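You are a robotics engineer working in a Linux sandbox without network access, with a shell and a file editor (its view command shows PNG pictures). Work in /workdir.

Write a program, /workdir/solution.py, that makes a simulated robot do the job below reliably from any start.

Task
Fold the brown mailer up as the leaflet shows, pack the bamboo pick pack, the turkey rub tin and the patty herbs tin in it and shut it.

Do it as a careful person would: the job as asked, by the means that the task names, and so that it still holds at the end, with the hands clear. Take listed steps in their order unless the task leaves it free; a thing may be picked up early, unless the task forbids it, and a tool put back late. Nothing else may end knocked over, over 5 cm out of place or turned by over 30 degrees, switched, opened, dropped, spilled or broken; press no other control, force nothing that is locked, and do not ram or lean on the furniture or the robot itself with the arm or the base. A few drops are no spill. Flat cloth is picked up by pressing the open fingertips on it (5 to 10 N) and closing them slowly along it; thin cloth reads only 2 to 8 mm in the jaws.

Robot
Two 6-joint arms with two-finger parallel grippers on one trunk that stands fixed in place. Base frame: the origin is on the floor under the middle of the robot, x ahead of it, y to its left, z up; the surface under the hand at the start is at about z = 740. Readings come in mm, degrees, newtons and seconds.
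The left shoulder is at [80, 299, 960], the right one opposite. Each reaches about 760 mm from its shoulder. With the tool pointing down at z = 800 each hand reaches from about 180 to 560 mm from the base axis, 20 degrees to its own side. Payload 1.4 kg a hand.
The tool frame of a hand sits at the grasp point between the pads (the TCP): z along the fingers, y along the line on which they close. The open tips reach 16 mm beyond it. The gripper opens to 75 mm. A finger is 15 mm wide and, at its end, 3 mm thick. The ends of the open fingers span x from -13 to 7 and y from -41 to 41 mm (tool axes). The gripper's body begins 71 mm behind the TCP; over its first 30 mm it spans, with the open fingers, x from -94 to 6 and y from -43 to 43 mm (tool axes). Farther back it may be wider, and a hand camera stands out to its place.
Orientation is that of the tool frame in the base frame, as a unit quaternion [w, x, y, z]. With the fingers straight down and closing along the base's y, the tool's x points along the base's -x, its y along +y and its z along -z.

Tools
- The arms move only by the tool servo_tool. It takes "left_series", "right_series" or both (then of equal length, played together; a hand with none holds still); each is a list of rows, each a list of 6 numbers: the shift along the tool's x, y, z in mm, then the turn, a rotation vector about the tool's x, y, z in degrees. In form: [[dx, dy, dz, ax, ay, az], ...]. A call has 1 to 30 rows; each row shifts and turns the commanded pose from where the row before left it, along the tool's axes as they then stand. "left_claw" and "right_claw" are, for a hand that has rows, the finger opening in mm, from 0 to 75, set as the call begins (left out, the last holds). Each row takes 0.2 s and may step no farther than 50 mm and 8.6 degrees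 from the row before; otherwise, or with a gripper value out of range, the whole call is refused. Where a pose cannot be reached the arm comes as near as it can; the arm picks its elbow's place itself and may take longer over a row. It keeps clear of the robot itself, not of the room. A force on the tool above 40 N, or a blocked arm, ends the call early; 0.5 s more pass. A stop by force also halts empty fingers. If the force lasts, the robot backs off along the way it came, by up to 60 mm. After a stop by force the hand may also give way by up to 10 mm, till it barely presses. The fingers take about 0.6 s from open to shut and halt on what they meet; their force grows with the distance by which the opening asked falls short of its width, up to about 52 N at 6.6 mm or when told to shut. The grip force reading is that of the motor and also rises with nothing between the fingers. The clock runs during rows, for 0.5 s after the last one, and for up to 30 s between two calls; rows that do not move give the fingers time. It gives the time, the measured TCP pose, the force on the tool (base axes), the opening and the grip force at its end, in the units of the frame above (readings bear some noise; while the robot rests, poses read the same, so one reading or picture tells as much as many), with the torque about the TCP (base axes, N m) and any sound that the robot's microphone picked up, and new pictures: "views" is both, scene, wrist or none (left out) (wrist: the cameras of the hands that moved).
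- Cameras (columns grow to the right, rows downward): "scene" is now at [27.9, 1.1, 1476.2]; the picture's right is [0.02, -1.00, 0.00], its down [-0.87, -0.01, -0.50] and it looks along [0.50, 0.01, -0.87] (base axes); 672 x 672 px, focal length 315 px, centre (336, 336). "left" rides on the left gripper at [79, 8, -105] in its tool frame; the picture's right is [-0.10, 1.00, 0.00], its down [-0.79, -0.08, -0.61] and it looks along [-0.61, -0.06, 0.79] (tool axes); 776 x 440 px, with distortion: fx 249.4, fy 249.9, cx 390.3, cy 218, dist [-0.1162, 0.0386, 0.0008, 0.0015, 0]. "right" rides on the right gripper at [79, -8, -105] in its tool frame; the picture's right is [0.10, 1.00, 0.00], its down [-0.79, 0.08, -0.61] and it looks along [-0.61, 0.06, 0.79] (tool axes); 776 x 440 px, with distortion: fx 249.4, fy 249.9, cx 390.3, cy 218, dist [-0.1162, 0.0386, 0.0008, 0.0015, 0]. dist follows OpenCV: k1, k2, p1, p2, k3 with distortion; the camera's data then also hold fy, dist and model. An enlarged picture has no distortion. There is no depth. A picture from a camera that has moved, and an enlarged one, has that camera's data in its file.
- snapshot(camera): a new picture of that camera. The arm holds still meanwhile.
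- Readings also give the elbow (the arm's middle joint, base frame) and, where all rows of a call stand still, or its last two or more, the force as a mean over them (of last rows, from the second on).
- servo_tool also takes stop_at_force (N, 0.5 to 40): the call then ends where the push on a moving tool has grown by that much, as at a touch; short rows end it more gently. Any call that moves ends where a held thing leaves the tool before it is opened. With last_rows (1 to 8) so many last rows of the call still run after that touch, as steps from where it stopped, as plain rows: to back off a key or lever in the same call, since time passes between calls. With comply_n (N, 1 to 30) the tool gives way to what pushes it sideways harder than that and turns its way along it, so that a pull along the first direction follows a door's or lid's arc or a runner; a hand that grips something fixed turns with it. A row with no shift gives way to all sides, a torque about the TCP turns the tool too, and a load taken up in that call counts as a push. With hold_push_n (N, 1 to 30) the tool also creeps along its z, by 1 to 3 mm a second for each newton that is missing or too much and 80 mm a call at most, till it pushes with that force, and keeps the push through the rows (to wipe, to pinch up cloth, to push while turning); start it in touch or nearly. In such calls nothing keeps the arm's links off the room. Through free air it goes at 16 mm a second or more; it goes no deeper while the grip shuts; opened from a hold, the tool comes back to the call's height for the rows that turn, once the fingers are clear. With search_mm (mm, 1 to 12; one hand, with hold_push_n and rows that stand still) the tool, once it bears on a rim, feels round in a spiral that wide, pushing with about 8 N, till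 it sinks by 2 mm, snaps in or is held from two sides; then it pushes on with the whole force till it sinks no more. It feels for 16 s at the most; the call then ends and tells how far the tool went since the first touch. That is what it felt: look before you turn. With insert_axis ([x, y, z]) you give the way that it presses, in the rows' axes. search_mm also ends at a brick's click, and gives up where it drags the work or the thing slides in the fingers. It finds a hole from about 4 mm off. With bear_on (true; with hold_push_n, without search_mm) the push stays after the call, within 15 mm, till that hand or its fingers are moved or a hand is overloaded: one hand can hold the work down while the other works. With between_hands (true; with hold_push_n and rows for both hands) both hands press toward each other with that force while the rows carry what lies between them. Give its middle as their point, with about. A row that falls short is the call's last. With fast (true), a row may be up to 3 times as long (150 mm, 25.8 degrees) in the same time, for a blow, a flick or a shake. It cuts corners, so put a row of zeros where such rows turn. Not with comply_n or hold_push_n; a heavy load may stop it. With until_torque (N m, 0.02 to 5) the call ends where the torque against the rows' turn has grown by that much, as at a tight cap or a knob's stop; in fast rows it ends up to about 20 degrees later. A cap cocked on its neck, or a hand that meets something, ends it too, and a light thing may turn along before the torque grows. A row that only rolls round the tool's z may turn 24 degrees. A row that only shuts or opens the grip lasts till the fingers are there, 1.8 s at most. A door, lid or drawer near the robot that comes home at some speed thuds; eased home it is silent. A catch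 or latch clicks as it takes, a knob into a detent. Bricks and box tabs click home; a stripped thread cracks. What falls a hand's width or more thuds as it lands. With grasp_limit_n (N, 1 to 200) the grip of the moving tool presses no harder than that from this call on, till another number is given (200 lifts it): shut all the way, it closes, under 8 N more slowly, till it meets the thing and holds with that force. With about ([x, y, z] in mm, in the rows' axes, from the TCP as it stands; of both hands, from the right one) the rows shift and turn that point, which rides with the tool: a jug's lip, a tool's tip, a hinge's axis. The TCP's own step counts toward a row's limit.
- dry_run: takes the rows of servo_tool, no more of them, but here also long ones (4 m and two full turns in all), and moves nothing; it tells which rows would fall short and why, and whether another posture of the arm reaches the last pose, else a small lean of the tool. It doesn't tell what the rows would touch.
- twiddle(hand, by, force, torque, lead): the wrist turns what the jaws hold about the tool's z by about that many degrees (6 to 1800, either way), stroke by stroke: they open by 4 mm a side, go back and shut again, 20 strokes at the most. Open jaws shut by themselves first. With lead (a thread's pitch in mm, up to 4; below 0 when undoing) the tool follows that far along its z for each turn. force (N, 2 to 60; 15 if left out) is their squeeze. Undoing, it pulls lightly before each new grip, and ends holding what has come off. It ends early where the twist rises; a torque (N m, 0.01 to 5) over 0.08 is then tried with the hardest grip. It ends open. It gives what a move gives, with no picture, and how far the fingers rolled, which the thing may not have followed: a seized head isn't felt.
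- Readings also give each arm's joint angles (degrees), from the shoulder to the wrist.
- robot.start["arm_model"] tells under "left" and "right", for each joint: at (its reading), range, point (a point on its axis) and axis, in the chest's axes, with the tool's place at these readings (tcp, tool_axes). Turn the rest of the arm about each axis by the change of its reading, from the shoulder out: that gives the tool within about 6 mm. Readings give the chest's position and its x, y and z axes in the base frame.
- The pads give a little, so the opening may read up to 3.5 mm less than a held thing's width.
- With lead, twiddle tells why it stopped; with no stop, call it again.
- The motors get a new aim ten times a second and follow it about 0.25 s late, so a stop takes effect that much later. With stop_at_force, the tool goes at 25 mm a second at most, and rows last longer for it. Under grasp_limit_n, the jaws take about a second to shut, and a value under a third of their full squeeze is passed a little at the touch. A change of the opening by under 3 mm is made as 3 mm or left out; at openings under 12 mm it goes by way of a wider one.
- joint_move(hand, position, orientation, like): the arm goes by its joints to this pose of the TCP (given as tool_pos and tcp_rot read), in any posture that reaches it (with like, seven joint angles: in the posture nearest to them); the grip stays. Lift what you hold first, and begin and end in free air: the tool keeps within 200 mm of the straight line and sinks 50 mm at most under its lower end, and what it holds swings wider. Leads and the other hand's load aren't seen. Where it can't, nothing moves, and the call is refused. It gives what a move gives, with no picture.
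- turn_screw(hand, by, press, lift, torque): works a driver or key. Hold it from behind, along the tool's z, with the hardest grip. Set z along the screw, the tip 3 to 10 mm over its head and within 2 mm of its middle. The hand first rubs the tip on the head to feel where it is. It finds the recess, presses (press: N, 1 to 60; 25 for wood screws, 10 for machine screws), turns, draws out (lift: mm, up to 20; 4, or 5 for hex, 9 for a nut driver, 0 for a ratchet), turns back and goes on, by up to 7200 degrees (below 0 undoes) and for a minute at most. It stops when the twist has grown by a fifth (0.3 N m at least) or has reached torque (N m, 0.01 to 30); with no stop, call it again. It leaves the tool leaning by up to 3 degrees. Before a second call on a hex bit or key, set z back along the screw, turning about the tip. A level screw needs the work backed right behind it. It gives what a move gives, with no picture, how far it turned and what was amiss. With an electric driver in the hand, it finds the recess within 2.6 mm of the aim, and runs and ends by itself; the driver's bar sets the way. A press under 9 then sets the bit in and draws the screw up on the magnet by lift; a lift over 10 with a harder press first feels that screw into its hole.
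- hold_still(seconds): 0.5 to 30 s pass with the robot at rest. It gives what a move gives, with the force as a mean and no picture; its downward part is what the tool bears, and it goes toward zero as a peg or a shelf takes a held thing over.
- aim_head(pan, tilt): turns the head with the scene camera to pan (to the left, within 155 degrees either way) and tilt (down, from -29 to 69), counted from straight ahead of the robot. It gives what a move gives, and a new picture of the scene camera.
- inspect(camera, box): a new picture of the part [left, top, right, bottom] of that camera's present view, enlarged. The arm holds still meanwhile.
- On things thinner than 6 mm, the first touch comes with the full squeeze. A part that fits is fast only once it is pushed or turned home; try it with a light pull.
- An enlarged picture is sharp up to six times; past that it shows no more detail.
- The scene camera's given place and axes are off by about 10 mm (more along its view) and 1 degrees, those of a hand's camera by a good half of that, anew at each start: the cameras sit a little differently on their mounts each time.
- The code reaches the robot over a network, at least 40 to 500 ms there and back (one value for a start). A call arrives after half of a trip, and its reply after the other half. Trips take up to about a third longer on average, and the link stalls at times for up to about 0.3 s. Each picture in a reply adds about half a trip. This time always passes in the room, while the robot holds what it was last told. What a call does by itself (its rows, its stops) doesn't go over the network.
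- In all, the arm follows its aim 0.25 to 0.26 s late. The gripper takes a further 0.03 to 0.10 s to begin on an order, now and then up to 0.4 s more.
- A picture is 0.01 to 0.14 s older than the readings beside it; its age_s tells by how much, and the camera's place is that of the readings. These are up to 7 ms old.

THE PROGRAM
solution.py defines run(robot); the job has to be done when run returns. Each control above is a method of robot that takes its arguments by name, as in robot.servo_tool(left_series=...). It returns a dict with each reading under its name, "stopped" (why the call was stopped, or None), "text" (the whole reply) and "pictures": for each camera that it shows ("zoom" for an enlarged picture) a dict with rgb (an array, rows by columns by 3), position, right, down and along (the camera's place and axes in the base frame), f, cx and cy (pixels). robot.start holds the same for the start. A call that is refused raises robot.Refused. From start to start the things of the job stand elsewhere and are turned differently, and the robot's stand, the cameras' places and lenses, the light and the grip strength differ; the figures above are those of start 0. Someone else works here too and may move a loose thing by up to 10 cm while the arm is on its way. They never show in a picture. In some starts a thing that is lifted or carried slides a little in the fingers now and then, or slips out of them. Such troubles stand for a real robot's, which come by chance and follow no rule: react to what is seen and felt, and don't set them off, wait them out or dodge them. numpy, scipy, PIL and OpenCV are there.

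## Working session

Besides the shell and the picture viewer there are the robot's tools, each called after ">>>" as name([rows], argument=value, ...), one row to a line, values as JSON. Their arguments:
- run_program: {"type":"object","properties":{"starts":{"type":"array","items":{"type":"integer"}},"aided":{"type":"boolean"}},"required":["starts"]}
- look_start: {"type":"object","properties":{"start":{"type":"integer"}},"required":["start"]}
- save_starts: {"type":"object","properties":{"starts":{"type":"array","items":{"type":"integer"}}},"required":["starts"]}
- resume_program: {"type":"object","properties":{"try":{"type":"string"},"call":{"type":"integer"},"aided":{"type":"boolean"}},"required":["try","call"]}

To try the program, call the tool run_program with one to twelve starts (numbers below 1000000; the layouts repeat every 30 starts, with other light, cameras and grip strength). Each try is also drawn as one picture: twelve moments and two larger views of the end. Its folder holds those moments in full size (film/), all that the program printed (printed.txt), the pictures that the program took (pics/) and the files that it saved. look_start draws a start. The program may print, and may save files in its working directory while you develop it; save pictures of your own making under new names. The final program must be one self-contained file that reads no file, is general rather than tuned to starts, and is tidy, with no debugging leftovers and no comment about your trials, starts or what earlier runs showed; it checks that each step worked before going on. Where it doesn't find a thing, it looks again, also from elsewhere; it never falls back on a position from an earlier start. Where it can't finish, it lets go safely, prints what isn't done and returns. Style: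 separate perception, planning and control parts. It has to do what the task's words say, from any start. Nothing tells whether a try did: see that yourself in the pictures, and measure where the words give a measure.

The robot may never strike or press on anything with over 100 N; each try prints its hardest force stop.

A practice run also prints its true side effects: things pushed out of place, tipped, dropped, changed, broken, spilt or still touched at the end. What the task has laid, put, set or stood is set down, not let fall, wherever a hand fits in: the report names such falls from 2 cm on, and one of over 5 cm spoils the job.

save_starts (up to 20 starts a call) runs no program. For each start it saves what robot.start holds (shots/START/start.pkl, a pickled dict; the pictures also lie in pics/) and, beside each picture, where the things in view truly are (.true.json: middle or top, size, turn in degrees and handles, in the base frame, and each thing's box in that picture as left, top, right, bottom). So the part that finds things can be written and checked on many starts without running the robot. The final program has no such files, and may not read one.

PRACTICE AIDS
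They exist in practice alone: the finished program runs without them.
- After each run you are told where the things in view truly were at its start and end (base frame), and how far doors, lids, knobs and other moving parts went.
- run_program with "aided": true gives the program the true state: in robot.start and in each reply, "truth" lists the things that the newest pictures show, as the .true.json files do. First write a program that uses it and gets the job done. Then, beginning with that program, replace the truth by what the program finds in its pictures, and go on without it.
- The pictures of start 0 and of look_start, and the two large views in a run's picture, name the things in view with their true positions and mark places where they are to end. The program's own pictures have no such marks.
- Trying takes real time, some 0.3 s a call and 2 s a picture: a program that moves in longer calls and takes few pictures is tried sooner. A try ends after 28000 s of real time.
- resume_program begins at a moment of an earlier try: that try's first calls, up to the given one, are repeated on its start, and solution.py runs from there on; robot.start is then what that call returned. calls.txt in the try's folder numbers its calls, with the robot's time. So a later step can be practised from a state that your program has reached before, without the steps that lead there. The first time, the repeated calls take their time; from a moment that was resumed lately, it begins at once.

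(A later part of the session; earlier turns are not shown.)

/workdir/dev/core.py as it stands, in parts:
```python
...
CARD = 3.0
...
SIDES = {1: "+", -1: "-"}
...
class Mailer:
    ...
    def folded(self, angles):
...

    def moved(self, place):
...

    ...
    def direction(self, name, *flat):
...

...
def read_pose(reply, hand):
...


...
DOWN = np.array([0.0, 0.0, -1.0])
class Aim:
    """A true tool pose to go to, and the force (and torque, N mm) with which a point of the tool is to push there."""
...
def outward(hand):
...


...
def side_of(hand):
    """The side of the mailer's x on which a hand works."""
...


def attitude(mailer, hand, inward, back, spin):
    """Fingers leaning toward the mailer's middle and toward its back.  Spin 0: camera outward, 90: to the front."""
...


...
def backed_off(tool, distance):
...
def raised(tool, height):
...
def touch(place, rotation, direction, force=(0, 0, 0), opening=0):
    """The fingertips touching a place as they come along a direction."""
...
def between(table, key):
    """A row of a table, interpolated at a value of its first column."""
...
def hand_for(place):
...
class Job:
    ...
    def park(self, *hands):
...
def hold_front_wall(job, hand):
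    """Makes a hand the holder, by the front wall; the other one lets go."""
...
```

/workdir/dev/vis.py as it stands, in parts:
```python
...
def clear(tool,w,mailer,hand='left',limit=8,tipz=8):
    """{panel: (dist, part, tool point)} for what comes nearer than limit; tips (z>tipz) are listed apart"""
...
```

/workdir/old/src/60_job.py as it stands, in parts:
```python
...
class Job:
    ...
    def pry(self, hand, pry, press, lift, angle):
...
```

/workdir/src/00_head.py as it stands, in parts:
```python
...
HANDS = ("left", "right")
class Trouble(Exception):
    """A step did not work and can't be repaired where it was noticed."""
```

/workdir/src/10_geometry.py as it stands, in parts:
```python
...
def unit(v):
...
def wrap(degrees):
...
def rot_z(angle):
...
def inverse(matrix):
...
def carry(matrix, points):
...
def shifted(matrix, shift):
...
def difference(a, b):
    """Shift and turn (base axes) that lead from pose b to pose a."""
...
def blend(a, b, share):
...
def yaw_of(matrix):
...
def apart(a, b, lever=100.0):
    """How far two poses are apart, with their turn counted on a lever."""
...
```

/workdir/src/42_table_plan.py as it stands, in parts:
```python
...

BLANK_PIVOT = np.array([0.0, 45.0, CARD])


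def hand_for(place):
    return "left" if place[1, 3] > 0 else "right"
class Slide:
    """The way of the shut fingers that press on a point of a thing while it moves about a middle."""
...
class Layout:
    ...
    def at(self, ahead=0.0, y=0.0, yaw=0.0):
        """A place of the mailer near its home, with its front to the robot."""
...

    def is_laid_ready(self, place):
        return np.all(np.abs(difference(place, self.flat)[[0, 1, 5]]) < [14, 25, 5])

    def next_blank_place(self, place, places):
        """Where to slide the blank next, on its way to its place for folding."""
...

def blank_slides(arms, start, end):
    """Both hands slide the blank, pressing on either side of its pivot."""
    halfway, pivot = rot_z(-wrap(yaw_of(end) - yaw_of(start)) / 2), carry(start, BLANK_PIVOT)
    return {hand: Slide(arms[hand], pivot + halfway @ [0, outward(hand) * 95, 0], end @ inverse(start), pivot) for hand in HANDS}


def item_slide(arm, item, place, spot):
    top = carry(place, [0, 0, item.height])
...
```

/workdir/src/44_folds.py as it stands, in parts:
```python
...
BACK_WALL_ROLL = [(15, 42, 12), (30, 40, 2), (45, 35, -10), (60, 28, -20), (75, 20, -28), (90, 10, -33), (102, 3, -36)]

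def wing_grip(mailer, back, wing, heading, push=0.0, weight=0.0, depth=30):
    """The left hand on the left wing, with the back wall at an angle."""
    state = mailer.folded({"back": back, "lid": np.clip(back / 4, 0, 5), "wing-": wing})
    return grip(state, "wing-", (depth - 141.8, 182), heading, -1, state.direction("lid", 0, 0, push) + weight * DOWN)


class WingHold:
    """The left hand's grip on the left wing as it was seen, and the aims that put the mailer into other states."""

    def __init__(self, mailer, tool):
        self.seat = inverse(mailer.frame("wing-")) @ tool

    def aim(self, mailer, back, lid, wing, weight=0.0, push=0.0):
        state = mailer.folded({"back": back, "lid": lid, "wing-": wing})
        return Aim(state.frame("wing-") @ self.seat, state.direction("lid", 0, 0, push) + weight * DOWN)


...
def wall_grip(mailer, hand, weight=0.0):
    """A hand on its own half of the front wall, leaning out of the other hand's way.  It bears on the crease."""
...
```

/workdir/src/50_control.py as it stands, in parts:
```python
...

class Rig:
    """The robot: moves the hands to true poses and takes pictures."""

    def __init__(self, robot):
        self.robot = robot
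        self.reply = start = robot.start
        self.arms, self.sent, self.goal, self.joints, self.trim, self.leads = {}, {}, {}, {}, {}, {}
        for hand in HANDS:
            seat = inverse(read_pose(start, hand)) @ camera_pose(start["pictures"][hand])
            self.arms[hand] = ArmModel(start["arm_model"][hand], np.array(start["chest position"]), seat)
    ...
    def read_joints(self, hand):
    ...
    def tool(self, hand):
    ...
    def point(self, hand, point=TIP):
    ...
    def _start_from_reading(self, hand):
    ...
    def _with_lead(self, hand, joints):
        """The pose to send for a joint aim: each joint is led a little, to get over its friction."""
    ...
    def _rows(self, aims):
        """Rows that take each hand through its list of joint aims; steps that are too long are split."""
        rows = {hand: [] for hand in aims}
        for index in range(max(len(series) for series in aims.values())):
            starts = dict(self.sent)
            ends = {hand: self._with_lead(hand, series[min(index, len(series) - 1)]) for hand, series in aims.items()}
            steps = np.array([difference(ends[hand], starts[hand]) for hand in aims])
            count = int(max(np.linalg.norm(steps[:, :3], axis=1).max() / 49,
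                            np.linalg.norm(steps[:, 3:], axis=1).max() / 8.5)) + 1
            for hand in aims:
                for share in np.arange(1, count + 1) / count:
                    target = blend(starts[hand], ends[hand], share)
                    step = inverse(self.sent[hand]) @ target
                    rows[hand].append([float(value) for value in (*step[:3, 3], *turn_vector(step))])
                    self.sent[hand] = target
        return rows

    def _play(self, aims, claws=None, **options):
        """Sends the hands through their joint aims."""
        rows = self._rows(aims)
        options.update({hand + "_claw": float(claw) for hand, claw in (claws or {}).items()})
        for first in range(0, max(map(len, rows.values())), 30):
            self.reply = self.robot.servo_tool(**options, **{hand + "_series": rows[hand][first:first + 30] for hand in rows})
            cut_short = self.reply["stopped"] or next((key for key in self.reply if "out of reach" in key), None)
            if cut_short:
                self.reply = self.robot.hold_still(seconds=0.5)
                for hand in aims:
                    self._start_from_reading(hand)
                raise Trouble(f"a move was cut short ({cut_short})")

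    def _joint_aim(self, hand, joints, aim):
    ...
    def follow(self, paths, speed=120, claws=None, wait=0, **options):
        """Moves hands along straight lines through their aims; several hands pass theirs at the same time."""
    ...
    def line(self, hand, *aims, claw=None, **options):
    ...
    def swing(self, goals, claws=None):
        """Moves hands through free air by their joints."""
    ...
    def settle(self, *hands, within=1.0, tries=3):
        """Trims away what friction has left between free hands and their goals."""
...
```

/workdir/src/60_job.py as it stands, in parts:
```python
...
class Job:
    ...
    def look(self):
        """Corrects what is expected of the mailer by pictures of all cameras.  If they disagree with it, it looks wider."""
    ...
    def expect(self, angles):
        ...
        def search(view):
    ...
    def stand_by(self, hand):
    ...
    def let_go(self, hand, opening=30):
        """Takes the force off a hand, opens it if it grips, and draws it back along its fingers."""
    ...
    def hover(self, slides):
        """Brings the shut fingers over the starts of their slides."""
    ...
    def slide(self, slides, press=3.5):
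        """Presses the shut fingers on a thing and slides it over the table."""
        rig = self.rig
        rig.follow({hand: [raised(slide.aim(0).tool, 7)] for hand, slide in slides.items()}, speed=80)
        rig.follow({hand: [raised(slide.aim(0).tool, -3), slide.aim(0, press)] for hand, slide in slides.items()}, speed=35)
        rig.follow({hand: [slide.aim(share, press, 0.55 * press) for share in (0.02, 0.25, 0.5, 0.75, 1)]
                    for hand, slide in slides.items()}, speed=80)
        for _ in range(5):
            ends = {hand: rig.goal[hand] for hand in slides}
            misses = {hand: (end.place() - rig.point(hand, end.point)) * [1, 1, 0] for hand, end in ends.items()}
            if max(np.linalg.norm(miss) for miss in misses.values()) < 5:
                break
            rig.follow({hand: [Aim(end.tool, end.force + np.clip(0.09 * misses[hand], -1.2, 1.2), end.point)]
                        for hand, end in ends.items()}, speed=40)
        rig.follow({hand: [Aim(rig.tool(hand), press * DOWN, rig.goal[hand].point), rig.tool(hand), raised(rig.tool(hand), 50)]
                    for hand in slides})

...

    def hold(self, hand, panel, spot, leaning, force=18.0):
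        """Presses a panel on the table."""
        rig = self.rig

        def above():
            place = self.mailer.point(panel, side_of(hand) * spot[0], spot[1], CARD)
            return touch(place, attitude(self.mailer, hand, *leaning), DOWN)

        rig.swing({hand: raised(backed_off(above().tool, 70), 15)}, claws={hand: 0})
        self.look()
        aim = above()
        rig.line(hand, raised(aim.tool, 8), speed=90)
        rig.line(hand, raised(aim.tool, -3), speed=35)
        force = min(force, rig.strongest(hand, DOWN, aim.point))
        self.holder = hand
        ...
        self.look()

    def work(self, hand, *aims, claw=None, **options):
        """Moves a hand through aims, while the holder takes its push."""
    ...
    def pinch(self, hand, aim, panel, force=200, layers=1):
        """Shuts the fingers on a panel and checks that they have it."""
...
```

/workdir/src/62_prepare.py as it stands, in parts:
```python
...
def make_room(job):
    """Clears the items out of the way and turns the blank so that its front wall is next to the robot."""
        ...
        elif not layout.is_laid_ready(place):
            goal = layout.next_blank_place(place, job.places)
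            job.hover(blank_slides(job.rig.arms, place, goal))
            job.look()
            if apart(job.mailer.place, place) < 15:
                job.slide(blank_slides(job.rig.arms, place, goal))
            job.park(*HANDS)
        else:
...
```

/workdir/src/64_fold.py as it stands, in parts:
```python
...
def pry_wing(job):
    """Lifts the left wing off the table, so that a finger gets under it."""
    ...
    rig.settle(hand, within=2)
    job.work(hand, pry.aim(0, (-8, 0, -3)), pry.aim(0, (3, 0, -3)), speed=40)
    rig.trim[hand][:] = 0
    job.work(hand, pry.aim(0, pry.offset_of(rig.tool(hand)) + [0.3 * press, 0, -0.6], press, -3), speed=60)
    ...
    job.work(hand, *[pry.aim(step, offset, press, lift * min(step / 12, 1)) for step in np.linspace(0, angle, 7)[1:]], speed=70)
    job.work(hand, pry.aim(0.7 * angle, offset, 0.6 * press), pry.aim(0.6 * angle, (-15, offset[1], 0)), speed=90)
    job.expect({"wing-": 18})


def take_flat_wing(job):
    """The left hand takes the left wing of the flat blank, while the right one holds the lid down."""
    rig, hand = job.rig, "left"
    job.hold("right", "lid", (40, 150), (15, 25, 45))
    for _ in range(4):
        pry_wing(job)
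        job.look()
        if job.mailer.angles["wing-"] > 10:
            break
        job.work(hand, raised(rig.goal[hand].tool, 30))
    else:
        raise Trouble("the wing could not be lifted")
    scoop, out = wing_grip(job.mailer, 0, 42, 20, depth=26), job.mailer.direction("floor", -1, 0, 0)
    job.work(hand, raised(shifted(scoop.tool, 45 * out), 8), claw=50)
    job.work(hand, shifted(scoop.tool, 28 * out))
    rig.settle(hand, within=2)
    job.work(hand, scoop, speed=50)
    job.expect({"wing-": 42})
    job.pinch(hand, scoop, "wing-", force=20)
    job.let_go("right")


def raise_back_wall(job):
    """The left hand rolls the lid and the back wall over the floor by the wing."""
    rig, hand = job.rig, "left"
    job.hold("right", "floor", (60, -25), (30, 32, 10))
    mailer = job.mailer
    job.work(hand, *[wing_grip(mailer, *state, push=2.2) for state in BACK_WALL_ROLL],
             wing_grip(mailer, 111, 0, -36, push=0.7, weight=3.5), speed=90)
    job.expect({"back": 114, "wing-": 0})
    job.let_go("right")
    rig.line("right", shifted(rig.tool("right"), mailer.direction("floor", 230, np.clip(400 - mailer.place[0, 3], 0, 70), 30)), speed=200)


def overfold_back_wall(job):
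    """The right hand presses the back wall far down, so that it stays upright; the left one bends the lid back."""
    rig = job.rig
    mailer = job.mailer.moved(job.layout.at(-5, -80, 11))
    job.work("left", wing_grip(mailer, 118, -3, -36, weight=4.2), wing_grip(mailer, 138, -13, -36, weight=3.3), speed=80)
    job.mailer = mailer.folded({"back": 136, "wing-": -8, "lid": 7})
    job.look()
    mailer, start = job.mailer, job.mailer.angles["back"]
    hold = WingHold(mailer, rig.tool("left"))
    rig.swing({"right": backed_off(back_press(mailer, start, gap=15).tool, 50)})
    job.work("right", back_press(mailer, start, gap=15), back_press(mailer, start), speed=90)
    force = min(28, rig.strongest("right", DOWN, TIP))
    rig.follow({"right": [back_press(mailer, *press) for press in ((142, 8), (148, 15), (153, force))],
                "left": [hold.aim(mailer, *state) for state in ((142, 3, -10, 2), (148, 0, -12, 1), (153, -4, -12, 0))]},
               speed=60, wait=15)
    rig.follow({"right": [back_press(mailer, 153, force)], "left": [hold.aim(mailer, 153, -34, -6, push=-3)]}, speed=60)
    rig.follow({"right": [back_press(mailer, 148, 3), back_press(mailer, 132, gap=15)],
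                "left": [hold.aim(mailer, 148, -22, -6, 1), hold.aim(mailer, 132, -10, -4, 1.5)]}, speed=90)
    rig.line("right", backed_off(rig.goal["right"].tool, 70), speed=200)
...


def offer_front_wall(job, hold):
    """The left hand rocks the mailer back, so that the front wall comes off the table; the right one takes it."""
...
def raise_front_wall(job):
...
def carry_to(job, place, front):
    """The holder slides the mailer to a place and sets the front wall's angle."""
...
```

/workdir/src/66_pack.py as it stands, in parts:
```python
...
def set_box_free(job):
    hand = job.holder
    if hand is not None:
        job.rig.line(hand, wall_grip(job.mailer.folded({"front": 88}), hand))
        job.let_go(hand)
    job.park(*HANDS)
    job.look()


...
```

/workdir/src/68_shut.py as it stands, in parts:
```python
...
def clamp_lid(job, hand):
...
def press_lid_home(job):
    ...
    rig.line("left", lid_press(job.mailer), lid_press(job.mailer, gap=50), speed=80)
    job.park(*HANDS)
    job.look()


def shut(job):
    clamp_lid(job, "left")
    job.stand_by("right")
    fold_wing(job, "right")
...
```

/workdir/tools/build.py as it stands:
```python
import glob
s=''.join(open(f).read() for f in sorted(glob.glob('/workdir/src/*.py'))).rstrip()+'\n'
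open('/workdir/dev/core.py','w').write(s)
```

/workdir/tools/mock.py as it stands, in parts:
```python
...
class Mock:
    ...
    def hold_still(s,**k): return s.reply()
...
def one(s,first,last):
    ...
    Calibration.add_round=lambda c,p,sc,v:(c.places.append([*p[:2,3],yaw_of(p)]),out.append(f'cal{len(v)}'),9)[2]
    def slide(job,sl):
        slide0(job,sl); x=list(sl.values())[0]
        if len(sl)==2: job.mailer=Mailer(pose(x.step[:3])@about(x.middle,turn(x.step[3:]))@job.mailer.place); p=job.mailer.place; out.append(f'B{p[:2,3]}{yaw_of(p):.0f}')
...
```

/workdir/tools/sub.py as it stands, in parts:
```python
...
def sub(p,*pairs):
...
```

```bash
cd /workdir/tools && cat sub.py | head -20; cat ../src/00_head.py; cat ../src/10_geometry.py | grep "^def \|^class "; cat > /tmp/e1.py <<'E'
from sub import sub
sub('src/42_table_plan.py',
'''BLANK_PIVOT = np.array([0.0, 45.0, CARD])
''','''BLANK_PIVOT = np.array([0.0, 45.0, CARD])
PRESS_SPOTS = np.array([(side * x, y, CARD) for side in SIDES for x, y in (
    (20, -95), (70, -95), (115, -78), (146, -20), (146, 35), (128, 88), (108, 165), (68, 190), (20, 200))])
''',
'''

def blank_slides(arms, start, end):
    """Both hands slide the blank, pressing on either side of its pivot."""
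    halfway, pivot = rot_z(-wrap(yaw_of(end) - yaw_of(start)) / 2), carry(start, BLANK_PIVOT)
    return {hand: Slide(arms[hand], pivot + halfway @ [0, outward(hand) * 95, 0], end @ inverse(start), pivot) for hand in HANDS}
''','''
    def blank_slides(self, start, end):
        """Both hands slide the blank.  They press far apart, so that their friction can turn it."""
        pivot, slides = carry(start, BLANK_PIVOT), {}
        for hand in HANDS:
            ways = np.array([carry(place, PRESS_SPOTS) for place in (start, blend(start, end, 0.5), end)])
            aside = outward(hand) * (ways[1] - carry(blend(start, end, 0.5), BLANK_PIVOT))[:, 1]
            overhang = np.maximum(max(self.table.front + 25, 270) - ways[..., 0].min(0), 0)
            too_far = np.maximum(np.linalg.norm((ways - self.arms[hand].points[0])[..., :2], axis=2).max(0) - 560, 0)
            slides[hand] = Slide(self.arms[hand], ways[0, np.argmax(aside - 2 * overhang - too_far)], end @ inverse(start), pivot)
        return slides
''')
sub('src/62_prepare.py',
'''            goal = layout.next_blank_place(place, job.places)
            job.hover(blank_slides(job.rig.arms, place, goal))
            job.look()
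            if apart(job.mailer.place, place) < 15:
                job.slide(blank_slides(job.rig.arms, place, goal))
''','''            slides = layout.blank_slides(place, layout.next_blank_place(place, job.places))
            job.hover(slides)
            job.look()
            if apart(job.mailer.place, place) < 15:
                job.slide(slides, press=5)
''')
sub('src/60_job.py',
'''        rig.follow({hand: [slide.aim(share, press, 0.55 * press) for share in (0.02, 0.25, 0.5, 0.75, 1)]
                    for hand, slide in slides.items()}, speed=80)
        for _ in range(5):
            ends = {hand: rig.goal[hand] for hand in slides}
            misses = {hand: (end.place() - rig.point(hand, end.point)) * [1, 1, 0] for hand, end in ends.items()}
            if max(np.linalg.norm(miss) for miss in misses.values()) < 5:
                break
            rig.follow({hand: [Aim(end.tool, end.force + np.clip(0.09 * misses[hand], -1.2, 1.2), end.point)]
                        for hand, end in ends.items()}, speed=40)
''','''        rig.follow({hand: [slide.aim(share, press, 0.5 * press) for share in (0.02, 0.25, 0.5, 0.75, 1)]
                    for hand, slide in slides.items()}, speed=80)
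''',
'''        rig.follow({hand: [raised(slide.aim(0).tool, 7)] for hand, slide in slides.items()}, speed=80)
        rig.follow({hand: [raised(slide.aim(0).tool, -3), slide.aim(0, press)] for hand, slide in slides.items()}, speed=35)
''','''        rig.follow({hand: [raised(slide.aim(0).tool, 9)] for hand, slide in slides.items()}, speed=80)
        rig.follow({hand: [raised(slide.aim(0).tool, -3), slide.aim(0, press)] for hand, slide in slides.items()}, speed=GENTLY)
''',
'''        rig.line(hand, raised(aim.tool, 8), speed=90)
        rig.line(hand, raised(aim.tool, -3), speed=35)
''','''        rig.line(hand, raised(aim.tool, 9), speed=90)
        rig.line(hand, raised(aim.tool, -3), speed=GENTLY)
''')
sub('src/50_control.py',
'''class Rig:
''','''GENTLY = 25.0


class Rig:
''',
'''        """Rows that take each hand through its list of joint aims; steps that are too long are split."""
        rows = {hand: [] for hand in aims}
        for index in range(max(len(series) for series in aims.values())):
            starts = dict(self.sent)
            ends = {hand: self._with_lead(hand, series[min(index, len(series) - 1)]) for hand, series in aims.items()}
''','''        """Rows that take each hand through its list of joint aims, and the aim that each row leads to."""
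        rows, sources = {hand: [] for hand in aims}, []
        for index in range(max(len(series) for series in aims.values())):
            starts = dict(self.sent)
            ends = {hand: self._with_lead(hand, series[min(index, len(series) - 1)]) for hand, series in aims.items()}
''',
'''            for hand in aims:
                for share in np.arange(1, count + 1) / count:
                    target = blend(starts[hand], ends[hand], share)''','''            sources += [index] * count
            for hand in aims:
                for share in np.arange(1, count + 1) / count:
                    target = blend(starts[hand], ends[hand], share)''',
'''        return rows

    def _play(self, aims, claws=None, **options):
        """Sends the hands through their joint aims."""
        rows = self._rows(aims)
''','''        return rows, sources

    def _play(self, aims, claws=None, jolted=False, **options):
        """Sends the hands through their joint aims.  After a first jolt, as at a touch of the table, they go on slowly."""
        rows, sources = self._rows(aims)
''',
'''            if cut_short:
                self.reply = self.robot.hold_still(seconds=0.5)
                for hand in aims:
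                    self._start_from_reading(hand)
                raise Trouble(f"a move was cut short ({cut_short})")
''','''            if not cut_short:
                continue
            self.reply = self.robot.hold_still(seconds=0.5)
            jolt = re.search(r"row (\\d+).* passed its limit", cut_short)
            if jolted or not jolt:
                for hand in aims:
                    self._start_from_reading(hand)
                raise Trouble(f"a move was cut short ({cut_short})")
            rest = {}
            for hand, series in aims.items():
                self.sent[hand] = read_pose(self.reply, hand)
                stops = [self.read_joints(hand)] + series[min(sources[first + int(jolt[1]) - 1], len(series) - 1):]
                rest[hand] = [a + share * (b - a) for a, b in zip(stops, stops[1:]) for share in (1 / 3, 2 / 3, 1)]
            return self._play(rest, jolted=True, **options)
''')
sub('src/44_folds.py',
'''def wing_grip(mailer, back, wing, heading, push=0.0, weight=0.0, depth=30):
    """The left hand on the left wing, with the back wall at an angle."""
    state = mailer.folded({"back": back, "lid": np.clip(back / 4, 0, 5), "wing-": wing})
''','''def wing_grip(mailer, back, wing, heading, push=0.0, weight=0.0, depth=30, lid=None):
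    """The left hand on the left wing, with the back wall at an angle."""
    state = mailer.folded({"back": back, "lid": np.clip(back / 4, 0, 5) if lid is None else lid, "wing-": wing})
''',
'''class WingHold:''','''def floor_press(mailer, force=0.0, pull=(0, 0, 0)):
    """The right hand's shut fingers on the floor, clear of the lid as it comes over."""
    return touch(mailer.point("floor", 60, -25, CARD), attitude(mailer, "right", 30, 32, 10), DOWN, force * (DOWN + pull))


def lid_rest(mailer):
    """The right hand's shut fingers on the lid of the flat blank."""
    return touch(mailer.point("lid", 40, 150, CARD), attitude(mailer, "right", 15, 25, 45), DOWN)


class WingHold:''')
sub('src/60_job.py',
'''    def hold(self, hand, panel, spot, leaning, force=18.0):
        """Presses a panel on the table."""
        rig = self.rig

        def above():
            place = self.mailer.point(panel, side_of(hand) * spot[0], spot[1], CARD)
            return touch(place, attitude(self.mailer, hand, *leaning), DOWN)

        rig.swing({hand: raised(backed_off(above().tool, 70), 15)}, claws={hand: 0})
        self.look()
        aim = above()
''','''    def approach(self, hand, plan, opening):
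        """Brings a hand near the aim that a plan gives for the mailer, and makes sure that the mailer is still there."""
        for _ in range(3):
            place = self.mailer.place
            self.rig.swing({hand: raised(backed_off(plan(self.mailer).tool, 70), 12)}, claws={hand: opening})
            self.look()
            if apart(self.mailer.place, place) < 20:
                return plan(self.mailer)
            self.rig.line(hand, raised(self.rig.goal[hand].tool, 50))
        raise Trouble("the mailer doesn't lie still")

    def hold(self, hand, plan, force=18.0):
        """Presses the mailer on the table."""
        rig, aim = self.rig, self.approach(hand, plan, 0)
''')
sub('src/64_fold.py',
'''    job.work(hand, pry.aim(0, (-8, 0, -3)), pry.aim(0, (3, 0, -3)), speed=40)
''','''    job.work(hand, pry.aim(0, (-8, 0, -3)), pry.aim(0, (3, 0, -3)), speed=GENTLY)
''',
'''    job.hold("right", "lid", (40, 150), (15, 25, 45))
    for _ in range(4):
        pry_wing(job)
        job.look()
        if job.mailer.angles["wing-"] > 10:
            break
        job.work(hand, raised(rig.goal[hand].tool, 30))
    else:
        raise Trouble("the wing could not be lifted")
    scoop, out = wing_grip(job.mailer, 0, 42, 20, depth=26), job.mailer.direction("floor", -1, 0, 0)
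    job.work(hand, raised(shifted(scoop.tool, 45 * out), 8), claw=50)
    job.work(hand, shifted(scoop.tool, 28 * out))
    rig.settle(hand, within=2)
    job.work(hand, scoop, speed=50)
    job.expect({"wing-": 42})
    job.pinch(hand, scoop, "wing-", force=20)
    job.let_go("right")


def raise_back_wall(job):
    """The left hand rolls the lid and the back wall over the floor by the wing."""
    rig, hand = job.rig, "left"
    job.hold("right", "floor", (60, -25), (30, 32, 10))
    mailer = job.mailer
    job.work(hand, *[wing_grip(mailer, *state, push=2.2) for state in BACK_WALL_ROLL],
             wing_grip(mailer, 111, 0, -36, push=0.7, weight=3.5), speed=90)
    job.expect({"back": 114, "wing-": 0})
    job.let_go("right")
    rig.line("right", shifted(rig.tool("right"), mailer.direction("floor", 230, np.clip(400 - mailer.place[0, 3], 0, 70), 30)), speed=200)


def overfold_back_wall(job):
    """The right hand presses the back wall far down, so that it stays upright; the left one bends the lid back."""
    rig = job.rig
    mailer = job.mailer.moved(job.layout.at(-5, -80, 11))
    job.work("left", wing_grip(mailer, 118, -3, -36, weight=4.2), wing_grip(mailer, 138, -13, -36, weight=3.3), speed=80)
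''','''    job.hold("right", lid_rest)
    for _ in range(4):
        if job.mailer.angles["wing-"] < 11:
            pry_wing(job)
            job.look()
    if job.mailer.angles["wing-"] < 11:
        raise Trouble("the wing could not be lifted")
    scoop, out = wing_grip(job.mailer, 0, 42, 20, depth=26), job.mailer.direction("floor", -1, 0, 0)
    rig.swing({hand: raised(shifted(scoop.tool, 50 * out), 25)}, claws={hand: 50})
    job.work(hand, raised(shifted(scoop.tool, 28 * out), 10), speed=80)
    rig.settle(hand, within=2)
    job.work(hand, shifted(scoop.tool, 28 * out), speed=GENTLY)
    job.work(hand, scoop, speed=50)
    job.expect({"wing-": 42})
    job.pinch(hand, scoop, "wing-", force=20)
    job.let_go("right")


def take_raised_wing(job):
    """The left hand takes the left wing of a lid that already stands off the table."""
    def plan(mailer):
        back, lid, wing = (mailer.angles[crease] for crease in ("back", "lid", "wing-"))
        usual, heading = between(BACK_WALL_ROLL, back + lid)
        return wing_grip(mailer, back, np.clip(usual, wing - 15, wing + 15), heading, lid=lid)

    aim = job.approach("left", plan, 45)
    job.work("left", backed_off(aim.tool, 40), aim, speed=70)
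    job.pinch("left", aim, "wing-", force=20)


def raise_back_wall(job):
    """The left hand rolls the lid and the back wall over the floor by the wing; then both slide the mailer to the right."""
    rig = job.rig
    job.hold("right", floor_press)
    mailer, place = job.mailer, job.layout.at(-10, -80, 11)
    job.work("left", *[wing_grip(mailer, *state, push=2.2) for state in BACK_WALL_ROLL if state[0] > mailer.angles["back"] + 5],
             wing_grip(mailer, 111, 0, -36, push=0.7, weight=3.5), speed=90)
    pull = 0.4 * unit((place - mailer.place)[:3, 3])
    states = [mailer.moved(blend(mailer.place, place, share)) for share in (0.02, 0.5, 1)]
    rig.follow({"right": [floor_press(state, 10, pull) for state in states] + [floor_press(states[-1], 10)],
                "left": [wing_grip(state, 108, 0, -36, weight=2) for state in states] + [wing_grip(states[-1], 112, 0, -36, weight=3.5)]},
               speed=70)
    job.mailer = states[-1].folded({"back": 113, "lid": 5, "wing-": 0})
    job.let_go("right")
    rig.line("right", shifted(rig.tool("right"), job.mailer.direction("floor", 200, 0, 30)), speed=200)


def overfold_back_wall(job):
    """The right hand presses the back wall far down, so that it stays upright; the left one bends the lid back."""
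    rig, mailer = job.rig, job.mailer
    job.work("left", wing_grip(mailer, 120, -3, -36, weight=4.2), wing_grip(mailer, 138, -13, -36, weight=3.3), speed=80)
''',
'''    job.work(hand, pry.aim(0.7 * angle, offset, 0.6 * press), pry.aim(0.6 * angle, (-15, offset[1], 0)), speed=90)
''','''    clear = pry.aim(0.6 * angle, (-15, offset[1], 0))
    job.work(hand, pry.aim(0.7 * angle, offset, 0.6 * press), clear, raised(clear.tool, 15), speed=90)
''',
'''    job.look()
    take_flat_wing(job)
    raise_back_wall(job)
    offer_front_wall(job, overfold_back_wall(job))
    raise_front_wall(job)
''','''    job.look()
    if job.mailer.angles["front"] > 25:
        return
    if job.mailer.angles["back"] > 15:
        take_raised_wing(job)
    else:
        if not job.layout.is_laid_ready(job.mailer.place, 2):
            make_room(job)
        take_flat_wing(job)
    raise_back_wall(job)
    offer_front_wall(job, overfold_back_wall(job))
    raise_front_wall(job)
''',
'''    rig = job.rig
    if job.holder == hand:
        return
    if job.holder is None:
        job.look()
    aim = wall_grip(job.mailer, hand)
    rig.swing({hand: raised(backed_off(aim.tool, 70), 10)}, claws={hand: 45})
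    job.work(hand, aim, speed=90)
    rig.settle(hand, within=2)
    job.pinch(hand, aim, "front")
    former, job.holder = job.holder, hand
    rig.follow({hand: [wall_grip(job.mailer, hand, 5)], **({former: [rig.goal[former].tool]} if former else {})})
    if former:
        job.let_go(former, opening=35)
        job.stand_by(former)
''','''    rig, former = job.rig, job.holder
    if former == hand:
        return
    if former is None:
        job.look()
    aim = job.approach(hand, lambda mailer: wall_grip(mailer.folded({"front": max(mailer.angles["front"], 45)}), hand), 45)
    job.work(hand, backed_off(aim.tool, 40), aim, speed=80)
    rig.settle(hand, within=2)
    job.expect({"front": max(job.mailer.angles["front"], 45)})
    job.pinch(hand, aim, "front")
    job.holder, front = hand, job.mailer.angles["front"]
    if former:
        rig.follow({hand: [wall_grip(job.mailer, hand, 5)], former: [rig.goal[former].tool]})
        job.let_go(former, opening=35)
        job.stand_by(former)
    else:
        rig.line(hand, *[wall_grip(job.mailer.folded({"front": angle}), hand, 3.5) for angle in np.linspace(front, 86, 4)], speed=70)
        job.expect({"front": 86})
        carry_to(job, job.layout.at(), 86)
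''')
sub('src/42_table_plan.py',
'''    def is_laid_ready(self, place):
        return np.all(np.abs(difference(place, self.flat)[[0, 1, 5]]) < [14, 25, 5])
''','''    def is_laid_ready(self, place, leniency=1):
        return np.all(np.abs(difference(place, self.flat)[[0, 1, 5]]) < leniency * np.array([14, 25, 5]))
''')
sub('src/00_head.py','from functools import partial','import re\nfrom functools import partial')
E
python3 /tmp/e1.py 2>&1 || PYTHONPATH=. python3 /tmp/e1.py; cd ..; python3 tools/build.py; cat tools/mock_check.py | head -50
```

```text
"""from sub import sub; sub(file, old, new)"""
def sub(p,*pairs):
    p='/workdir/'+p; s=open(p).read()
    for a,b in zip(pairs[::2],pairs[1::2]):
        assert s.count(a)==1,(p,s.count(a),a[:80]); s=s.replace(a,b)
    open(p,'w').write(s)
"""Folds a roll-end mailer from its flat blank, packs three things into it and shuts it.

Lengths are in mm, angles in degrees, forces in N.  Poses are 4 x 4 matrices.
"""
from functools import cached_property, partial

import cv2
import numpy as np
from scipy.ndimage import map_coordinates
from scipy.spatial.transform import Rotation

TABLE_Z = 740.0
HANDS = ("left", "right")


class Trouble(Exception):
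    """A step did not work and can't be repaired where it was noticed."""


def unit(v):
def cos(degrees):
def sin(degrees):
def wrap(degrees):
def turn(vector):
def turn_vector(matrix):
def rot_x(angle):
def rot_y(angle):
def rot_z(angle):
def pose(position=(0, 0, 0), rotation=np.eye(3)):
def twist(six):
def about(point, rotation):
def inverse(matrix):
def carry(matrix, points):
def shifted(matrix, shift):
def difference(a, b):
def displaced(matrix, step):
def blend(a, b, share):
def yaw_of(matrix):
def on_table(x, y, yaw, height=0.0):
def levelled(matrix, height=0.0):
def apart(a, b, lever=100.0):
def minimise(misses, values, rounds, outliers=None, nudge=1e-3):
Traceback (most recent call last):
  File "/tmp/e1.py", line 1, in <module>
    from sub import sub
ModuleNotFoundError: No module named 'sub'
# clearance checks along mocked moves; CL=limit (mm), DRAW=call,call,.. -> /tmp/a.png
import vis
LIM=float(os.environ.get('CL',6)); DRAW=[int(v) for v in os.environ.get('DRAW','').split(',') if v]; IMS=[]
LAST=[None]; frame0=Mailer.frame; aim0=Aim.__init__
def frame(s,n): LAST[0]=s; return frame0(s,n)
def aim_init(s,*a,**k): aim0(s,*a,**k); s.state=LAST[0]
Mailer.frame=frame; Aim.__init__=aim_init
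follow0=Rig.follow; swing0=Rig.swing
def where():
    return '>'.join(f'{f.name}:{f.lineno}' for f in traceback.extract_stack() if ('solution' in f.filename or f.filename.endswith('core.py') or 'steps' in f.filename) and f.name not in('work','line','carry_out','run'))[-60:]
def check(rig,samples,claws):
    keep=LAST[0]; worst={}; ws={h:(claws or {}).get(h,m.w[h]) for h in HANDS}; q=dict(rig.joints); gap=1e9; marg=99
    for tools,state in samples:
        for h,T in tools.items():
            r=rig.arms[h].solve(T,q[h]); q[h]=q[h] if r is None else r; marg=min(marg,rig.arms[h].margin(q[h]))
            for k,v in vis.clear(T,ws[h],state,h,LIM,tipz=-3).items():
                if h==m.job.holder and k in('floor','table') or k==m.job.grips.get(h): continue
                if '@' not in k and v[0]<worst.get((h[0],k),(99,))[0]: worst[h[0],k]=v[:2]
            P=carry(T,vis.hand_cloud(ws[h],h)[0]); d=np.hypot(np.maximum(P[:,0]-135,0),np.maximum(np.abs(P[:,2]-880)-15,0)).min()
            if d<25 and d<worst.get((h[0],'plate'),(99,))[0]: worst[h[0],'plate']=(round(d),'')
        gap=min(gap,vis.hands_gap(rig.arms,q,ws))
    txt=' '.join(f'{h}:{k}={v[0]:.0f}{v[1]}' for (h,k),v in worst.items())+(f' GAP={gap:.0f}' if gap<25 else '')+(f' JOINT={marg:.0f}{[q[h].round().tolist() for h in tools]}' if marg<8 else '')
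    if txt or os.environ.get('ALL'): print(rig.robot.n+1,where(),txt)
    if rig.robot.n+1 in DRAW:
        tools,state=samples[-1]; IMS.append(vis.draw(state,[(rig.arms[h].truly(q[h]),ws[h],h) for h in HANDS])); cv2.imwrite('/tmp/a.png',np.vstack(IMS))
    LAST[0]=keep
def mix(a,b,t): return Mailer(blend(a.place,b.place,t),{k:a.angles[k]+t*(b.angles[k]-a.angles[k]) for k in a.angles})
def follow(rig,paths,speed=120,claws=None,**k):
    hs=[h for h in paths if h!=m.job.holder] or list(paths); h=hs[0]; prev={g:rig.goal[g].tool for g in paths}; ps=None; samples=[]
    for i in range(max(map(len,paths.values()))):
        a={g:p[min(i,len(p)-1)] for g,p in paths.items()}; st=getattr(a[h],'state',None) or m.job.mailer; T={g:getattr(x,'tool',x) for g,x in a.items()}
        if ps is not None or not isinstance(a[h],Aim): samples.append(({g:blend(prev[g],T[g],.5) for g in T},mix(ps or st,st,.5)))
        samples.append((T,st)); prev,ps=T,st
    check(rig,samples,claws); return follow0(rig,paths,speed,claws,**k)
def swing(rig,goals,claws=None):
    ends={h:rig.arms[h].solve(g,READY_JOINTS) for h,g in goals.items()}
    if all(e is not None for e in ends.values()):
        check(rig,[({h:rig.arms[h].truly(rig.joints[h]+t*(e-rig.joints[h])) for h,e in ends.items()},m.job.mailer) for t in np.linspace(.15,1,7)],claws)
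    return swing0(rig,goals,claws)
Rig.follow=follow; Rig.swing=swingTraceback (most recent call last):
  File "/tmp/e1.py", line 317, in <module>
    sub('src/00_head.py','from functools import partial','import re\nfrom functools import partial')
    ~~~^^^^^^^^^^^^^^^^^^^^^^^^^^^^^^^^^^^^^^^^^^^^^^^^^^^^^^^^^^^^^^^^^^^^^^^^^^^^^^^^^^^^^^^^^^^^^
  File "/workdir/tools/sub.py", line 5, in sub
    assert s.count(a)==1,(p,s.count(a),a[:80]); s=s.replace(a,b)
           ^^^^^^^^^^^^^
AssertionError: ('/workdir/src/00_head.py', 0, 'from functools import partial')
```

```bash
cd /workdir/tools && cat > /tmp/e2.py <<'E'
from sub import sub
sub('src/00_head.py','from functools import','import re\nfrom functools import')
sub('src/66_pack.py',
'''    hand = job.holder
    if hand is not None:
        job.rig.line(hand, wall_grip(job.mailer.folded({"front": 88}), hand))
        job.let_go(hand)
    job.park(*HANDS)
''','''    """Leaves the box standing at its home, with both hands out of the way."""
    if job.holder is None:
        job.park(*HANDS)
        job.look()
        if apart(job.mailer.place, job.layout.at()) < 35:
            return
        hold_front_wall(job, hand_for(job.mailer.place))
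    job.rig.line(job.holder, wall_grip(job.mailer.folded({"front": 88}), job.holder))
    job.let_go(job.holder)
    job.park(*HANDS)
''')
sub('src/68_shut.py',
'''    job.park(*HANDS)
    job.look()


def shut(job):
    clamp_lid(job, "left")
''','''    job.stand_by("left")
    job.look()
    job.park(*HANDS)


def shut(job):
    set_box_free(job)
    clamp_lid(job, "left")
''')
E
PYTHONPATH=. python3 /tmp/e2.py; cd ..; python3 tools/build.py; python3 tools/mock.py all 0 12 2>&1 | cut -c1-220
```

```text
Traceback (most recent call last):
  File "/workdir/tools/mock.py", line 52, in <module>
    for s in (range(30) if sys.argv[1]=='all' else map(int,sys.argv[1].split(','))): one(s,int(sys.argv[2]),int(sys.argv[3]))
                                                                                     ~~~^^^^^^^^^^^^^^^^^^^^^^^^^^^^^^^^^^^^^
  File "/workdir/tools/mock.py", line 50, in one
    harness.go(job,first,last,tries=1); sys.stdout.write(' '.join(map(str,(s,round(m.t),'s',job.rig.robot.n,'calls',*out)))+'\n')
    ~~~~~~~~~~^^^^^^^^^^^^^^^^^^^^^^^^
  File "/workdir/dev/harness.py", line 113, in go
    if not carry_out(job,name,step): log('FAILED',i,name); print('FAILED',i,name); return False
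           ~~~~~~~~~^^^^^^^^^^^^^^^
  File "/workdir/dev/core.py", line 2461, in carry_out
    step(job)
    ~~~~^^^^^
  File "/workdir/dev/core.py", line 1937, in make_room
    job.slide(slides, press=5)
    ~~~~~~~~~^^^^^^^^^^^^^^^^^
TypeError: one.<locals>.slide() got an unexpected keyword argument 'press'
```

```bash
cd /workdir && CHECK=1 CL=3 python3 tools/mock.py 0,16 0 6 2>&1 | cut -c1-200 | head -50
```

```text
Traceback (most recent call last):
  File "/workdir/tools/mock.py", line 52, in <module>
    for s in (range(30) if sys.argv[1]=='all' else map(int,sys.argv[1].split(','))): one(s,int(sys.argv[2]),int(sys.argv[3]))
                                                                                     ~~~^^^^^^^^^^^^^^^^^^^^^^^^^^^^^^^^^^^^^
  File "/workdir/tools/mock.py", line 50, in one
    harness.go(job,first,last,tries=1); sys.stdout.write(' '.join(map(str,(s,round(m.t),'s',job.rig.robot.n,'calls',*out)))+'\n')
    ~~~~~~~~~~^^^^^^^^^^^^^^^^^^^^^^^^
  File "/workdir/dev/harness.py", line 113, in go
    if not carry_out(job,name,step): log('FAILED',i,name); print('FAILED',i,name); return False
           ~~~~~~~~~^^^^^^^^^^^^^^^
  File "/workdir/dev/core.py", line 2461, in carry_out
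    step(job)
    ~~~~^^^^^
  File "/workdir/dev/core.py", line 1937, in make_room
    job.slide(slides, press=5)
    ~~~~~~~~~^^^^^^^^^^^^^^^^^
TypeError: one.<locals>.slide() got an unexpected keyword argument 'press'
```

```bash
cd /workdir && sed -i 's/def slide(job,sl):/def slide(job,sl,**k):/; s/slide0(job,sl);/slide0(job,sl,**k);/' tools/mock.py && python3 tools/mock.py all 0 12 2>&1 | sed 's/i\[[^]]*\]//g' | cut -c1-170
```

```text
0 565 s 288 calls cal12   B[349.  36.]-144 B[315.   0.]-90 B[330.   0.]-90 cal14
1 548 s 278 calls cal10   B[378. -25.]-56 B[370.  -0.]-90 cal14
2 559 s 284 calls cal13    B[420.   0.]-90 cal14
3 541 s 278 calls cal13   B[420.   0.]-90 cal14
4 555 s 282 calls cal12   B[402.  39.]-150 B[395.   0.]-90 cal14
5 580 s 294 calls cal12    B[342.  31.]-134 B[315.   0.]-90 B[330.   0.]-90 cal14
6 555 s 282 calls cal9    B[325.  -0.]-90 B[355.   0.]-90 cal14
7 542 s 276 calls cal12   B[340.   0.]-90 cal14
8 529 s 272 calls cal13  B[330.   0.]-90 cal14
9 540 s 276 calls cal12  B[360.   0.]-90 B[390.   0.]-90 cal14
10 551 s 286 calls cal14    B[350.   0.]-90 cal14
11 553 s 284 calls cal13    B[420.  -0.]-90 cal14
12 564 s 290 calls cal13    B[373.  32.]-134 B[360.   0.]-90 cal14
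13 542 s 280 calls cal14   B[380.   0.]-90 cal14
14 555 s 282 calls cal12    B[425.   0.]-90 cal14
15 553 s 278 calls cal10  B[376. -44.]14 B[367. -35.]-38 B[350.   0.]-90 cal14
16 594 s 304 calls cal14    B[378. -43.]17 B[368. -36.]-37 B[320.   0.]-90 B[335.  -0.]-90 cal14
17 557 s 286 calls cal14    B[420.  -0.]-90 cal14
18 551 s 284 calls cal13    B[420.   0.]-90 cal14
19 563 s 288 calls cal12    B[380.   0.]-90 B[395.  -0.]-90 cal14
20 563 s 286 calls cal11    B[405.  -0.]-90 B[420.   0.]-90 cal14
21 561 s 290 calls cal13    B[325.   0.]-90 B[355.   0.]-90 cal14
22 557 s 286 calls cal14   B[356.  30.]-132 B[345.  -0.]-90 cal14
23 565 s 288 calls cal12    B[310.   0.]-90 B[340.   0.]-90 cal14
24 583 s 296 calls cal13    B[437. -45.]3 B[404. -33.]-44 B[390.  -0.]-90 cal14
25 540 s 274 calls cal11   B[420.   0.]-90 cal14
26 554 s 282 calls cal12   B[379. -27.]-53 B[370.   0.]-90 cal14
27 567 s 288 calls cal12    B[405.   0.]-90 B[420.   0.]-90 cal14
28 547 s 276 calls cal9   B[399. -27.]-54 B[390.   0.]-90 cal14
29 553 s 282 calls cal12   B[320.   0.]-90 B[350.  -0.]-90 cal14
```

```bash
cd /workdir && CHECK=1 CL=3 python3 tools/mock.py 16 0 6 2>&1 | cut -c1-200 | head -50
```

```text
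131 fold_long_walls:2080>raise_back_wall:2013>let_go:1799 r:lid=-0rail r:tuck=-1rail
152 fold_ears:2147>fold_ear:2123>push_through:1865 l:front_ear-=-1f+ l:wing-=-2f+
153 fold_ears:2147>fold_ear:2131 l:wing-=-2f+
157 fold_ears:2147>fold_ear:2123>push_through:1865 l:front_ear-=1f- l:back_ear-=3f+
158 fold_ears:2147>fold_ear:2131 l:front_ear-=-1f-
171 fold_ears:2147>fold_ear:2123>push_through:1865 r:front_ear+=-1f-
176 fold_ears:2147>fold_ear:2123>push_through:1865 r:front_ear+=1f+ r:back_ear+=3f-
177 fold_ears:2147>fold_ear:2131 r:front_ear+=-1f+
16 357 s 178 calls cal14 i[ 390. -416.] i[510. 388.] i[418. 388.] B[378. -43.]17 B[368. -36.]-37 B[320.   0.]-90 B[335.  -0.]-90 cal14
```

```bash
cd /workdir/tools && cat > /tmp/e3.py <<'E'
from sub import sub
sub('src/64_fold.py',
'''    rig.follow({"right": [floor_press(state, 10, pull) for state in states] + [floor_press(states[-1], 10)],
                "left": [wing_grip(state, 108, 0, -36, weight=2) for state in states] + [wing_grip(states[-1], 112, 0, -36, weight=3.5)]},
               speed=70)
    job.mailer = states[-1].folded({"back": 113, "lid": 5, "wing-": 0})
''','''    rig.follow({"right": [floor_press(state, 10, pull) for state in states] + [floor_press(states[-1], 10)],
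                "left": [wing_grip(state, 105, 0, -36, weight=2) for state in states]}, speed=70)
    job.mailer = states[-1].folded({"back": 105, "lid": 5, "wing-": 0})
''',
'''    job.work("left", wing_grip(mailer, 120, -3, -36, weight=4.2), wing_grip(mailer, 138, -13, -36, weight=3.3), speed=80)
''','''    job.work("left", wing_grip(mailer, 118, -3, -36, weight=4.2), wing_grip(mailer, 138, -13, -36, weight=3.3), speed=80)
''')
E
PYTHONPATH=. python3 /tmp/e3.py; cd ..; python3 tools/build.py; CHECK=1 CL=3 python3 tools/mock.py 0 0 4 2>&1 | cut -c1-200 | head; cat solution.py
```

```text
0 253 s 133 calls cal12 i[ 325. -416.] i[325. 388.] B[349.  36.]-144 B[315.   0.]-90 B[330.   0.]-90 cal14
import sys; sys.path.insert(0,'/workdir/dev')
from harness import *
@quiet
def run(robot):
    go(new_job(robot),tries=2)
```

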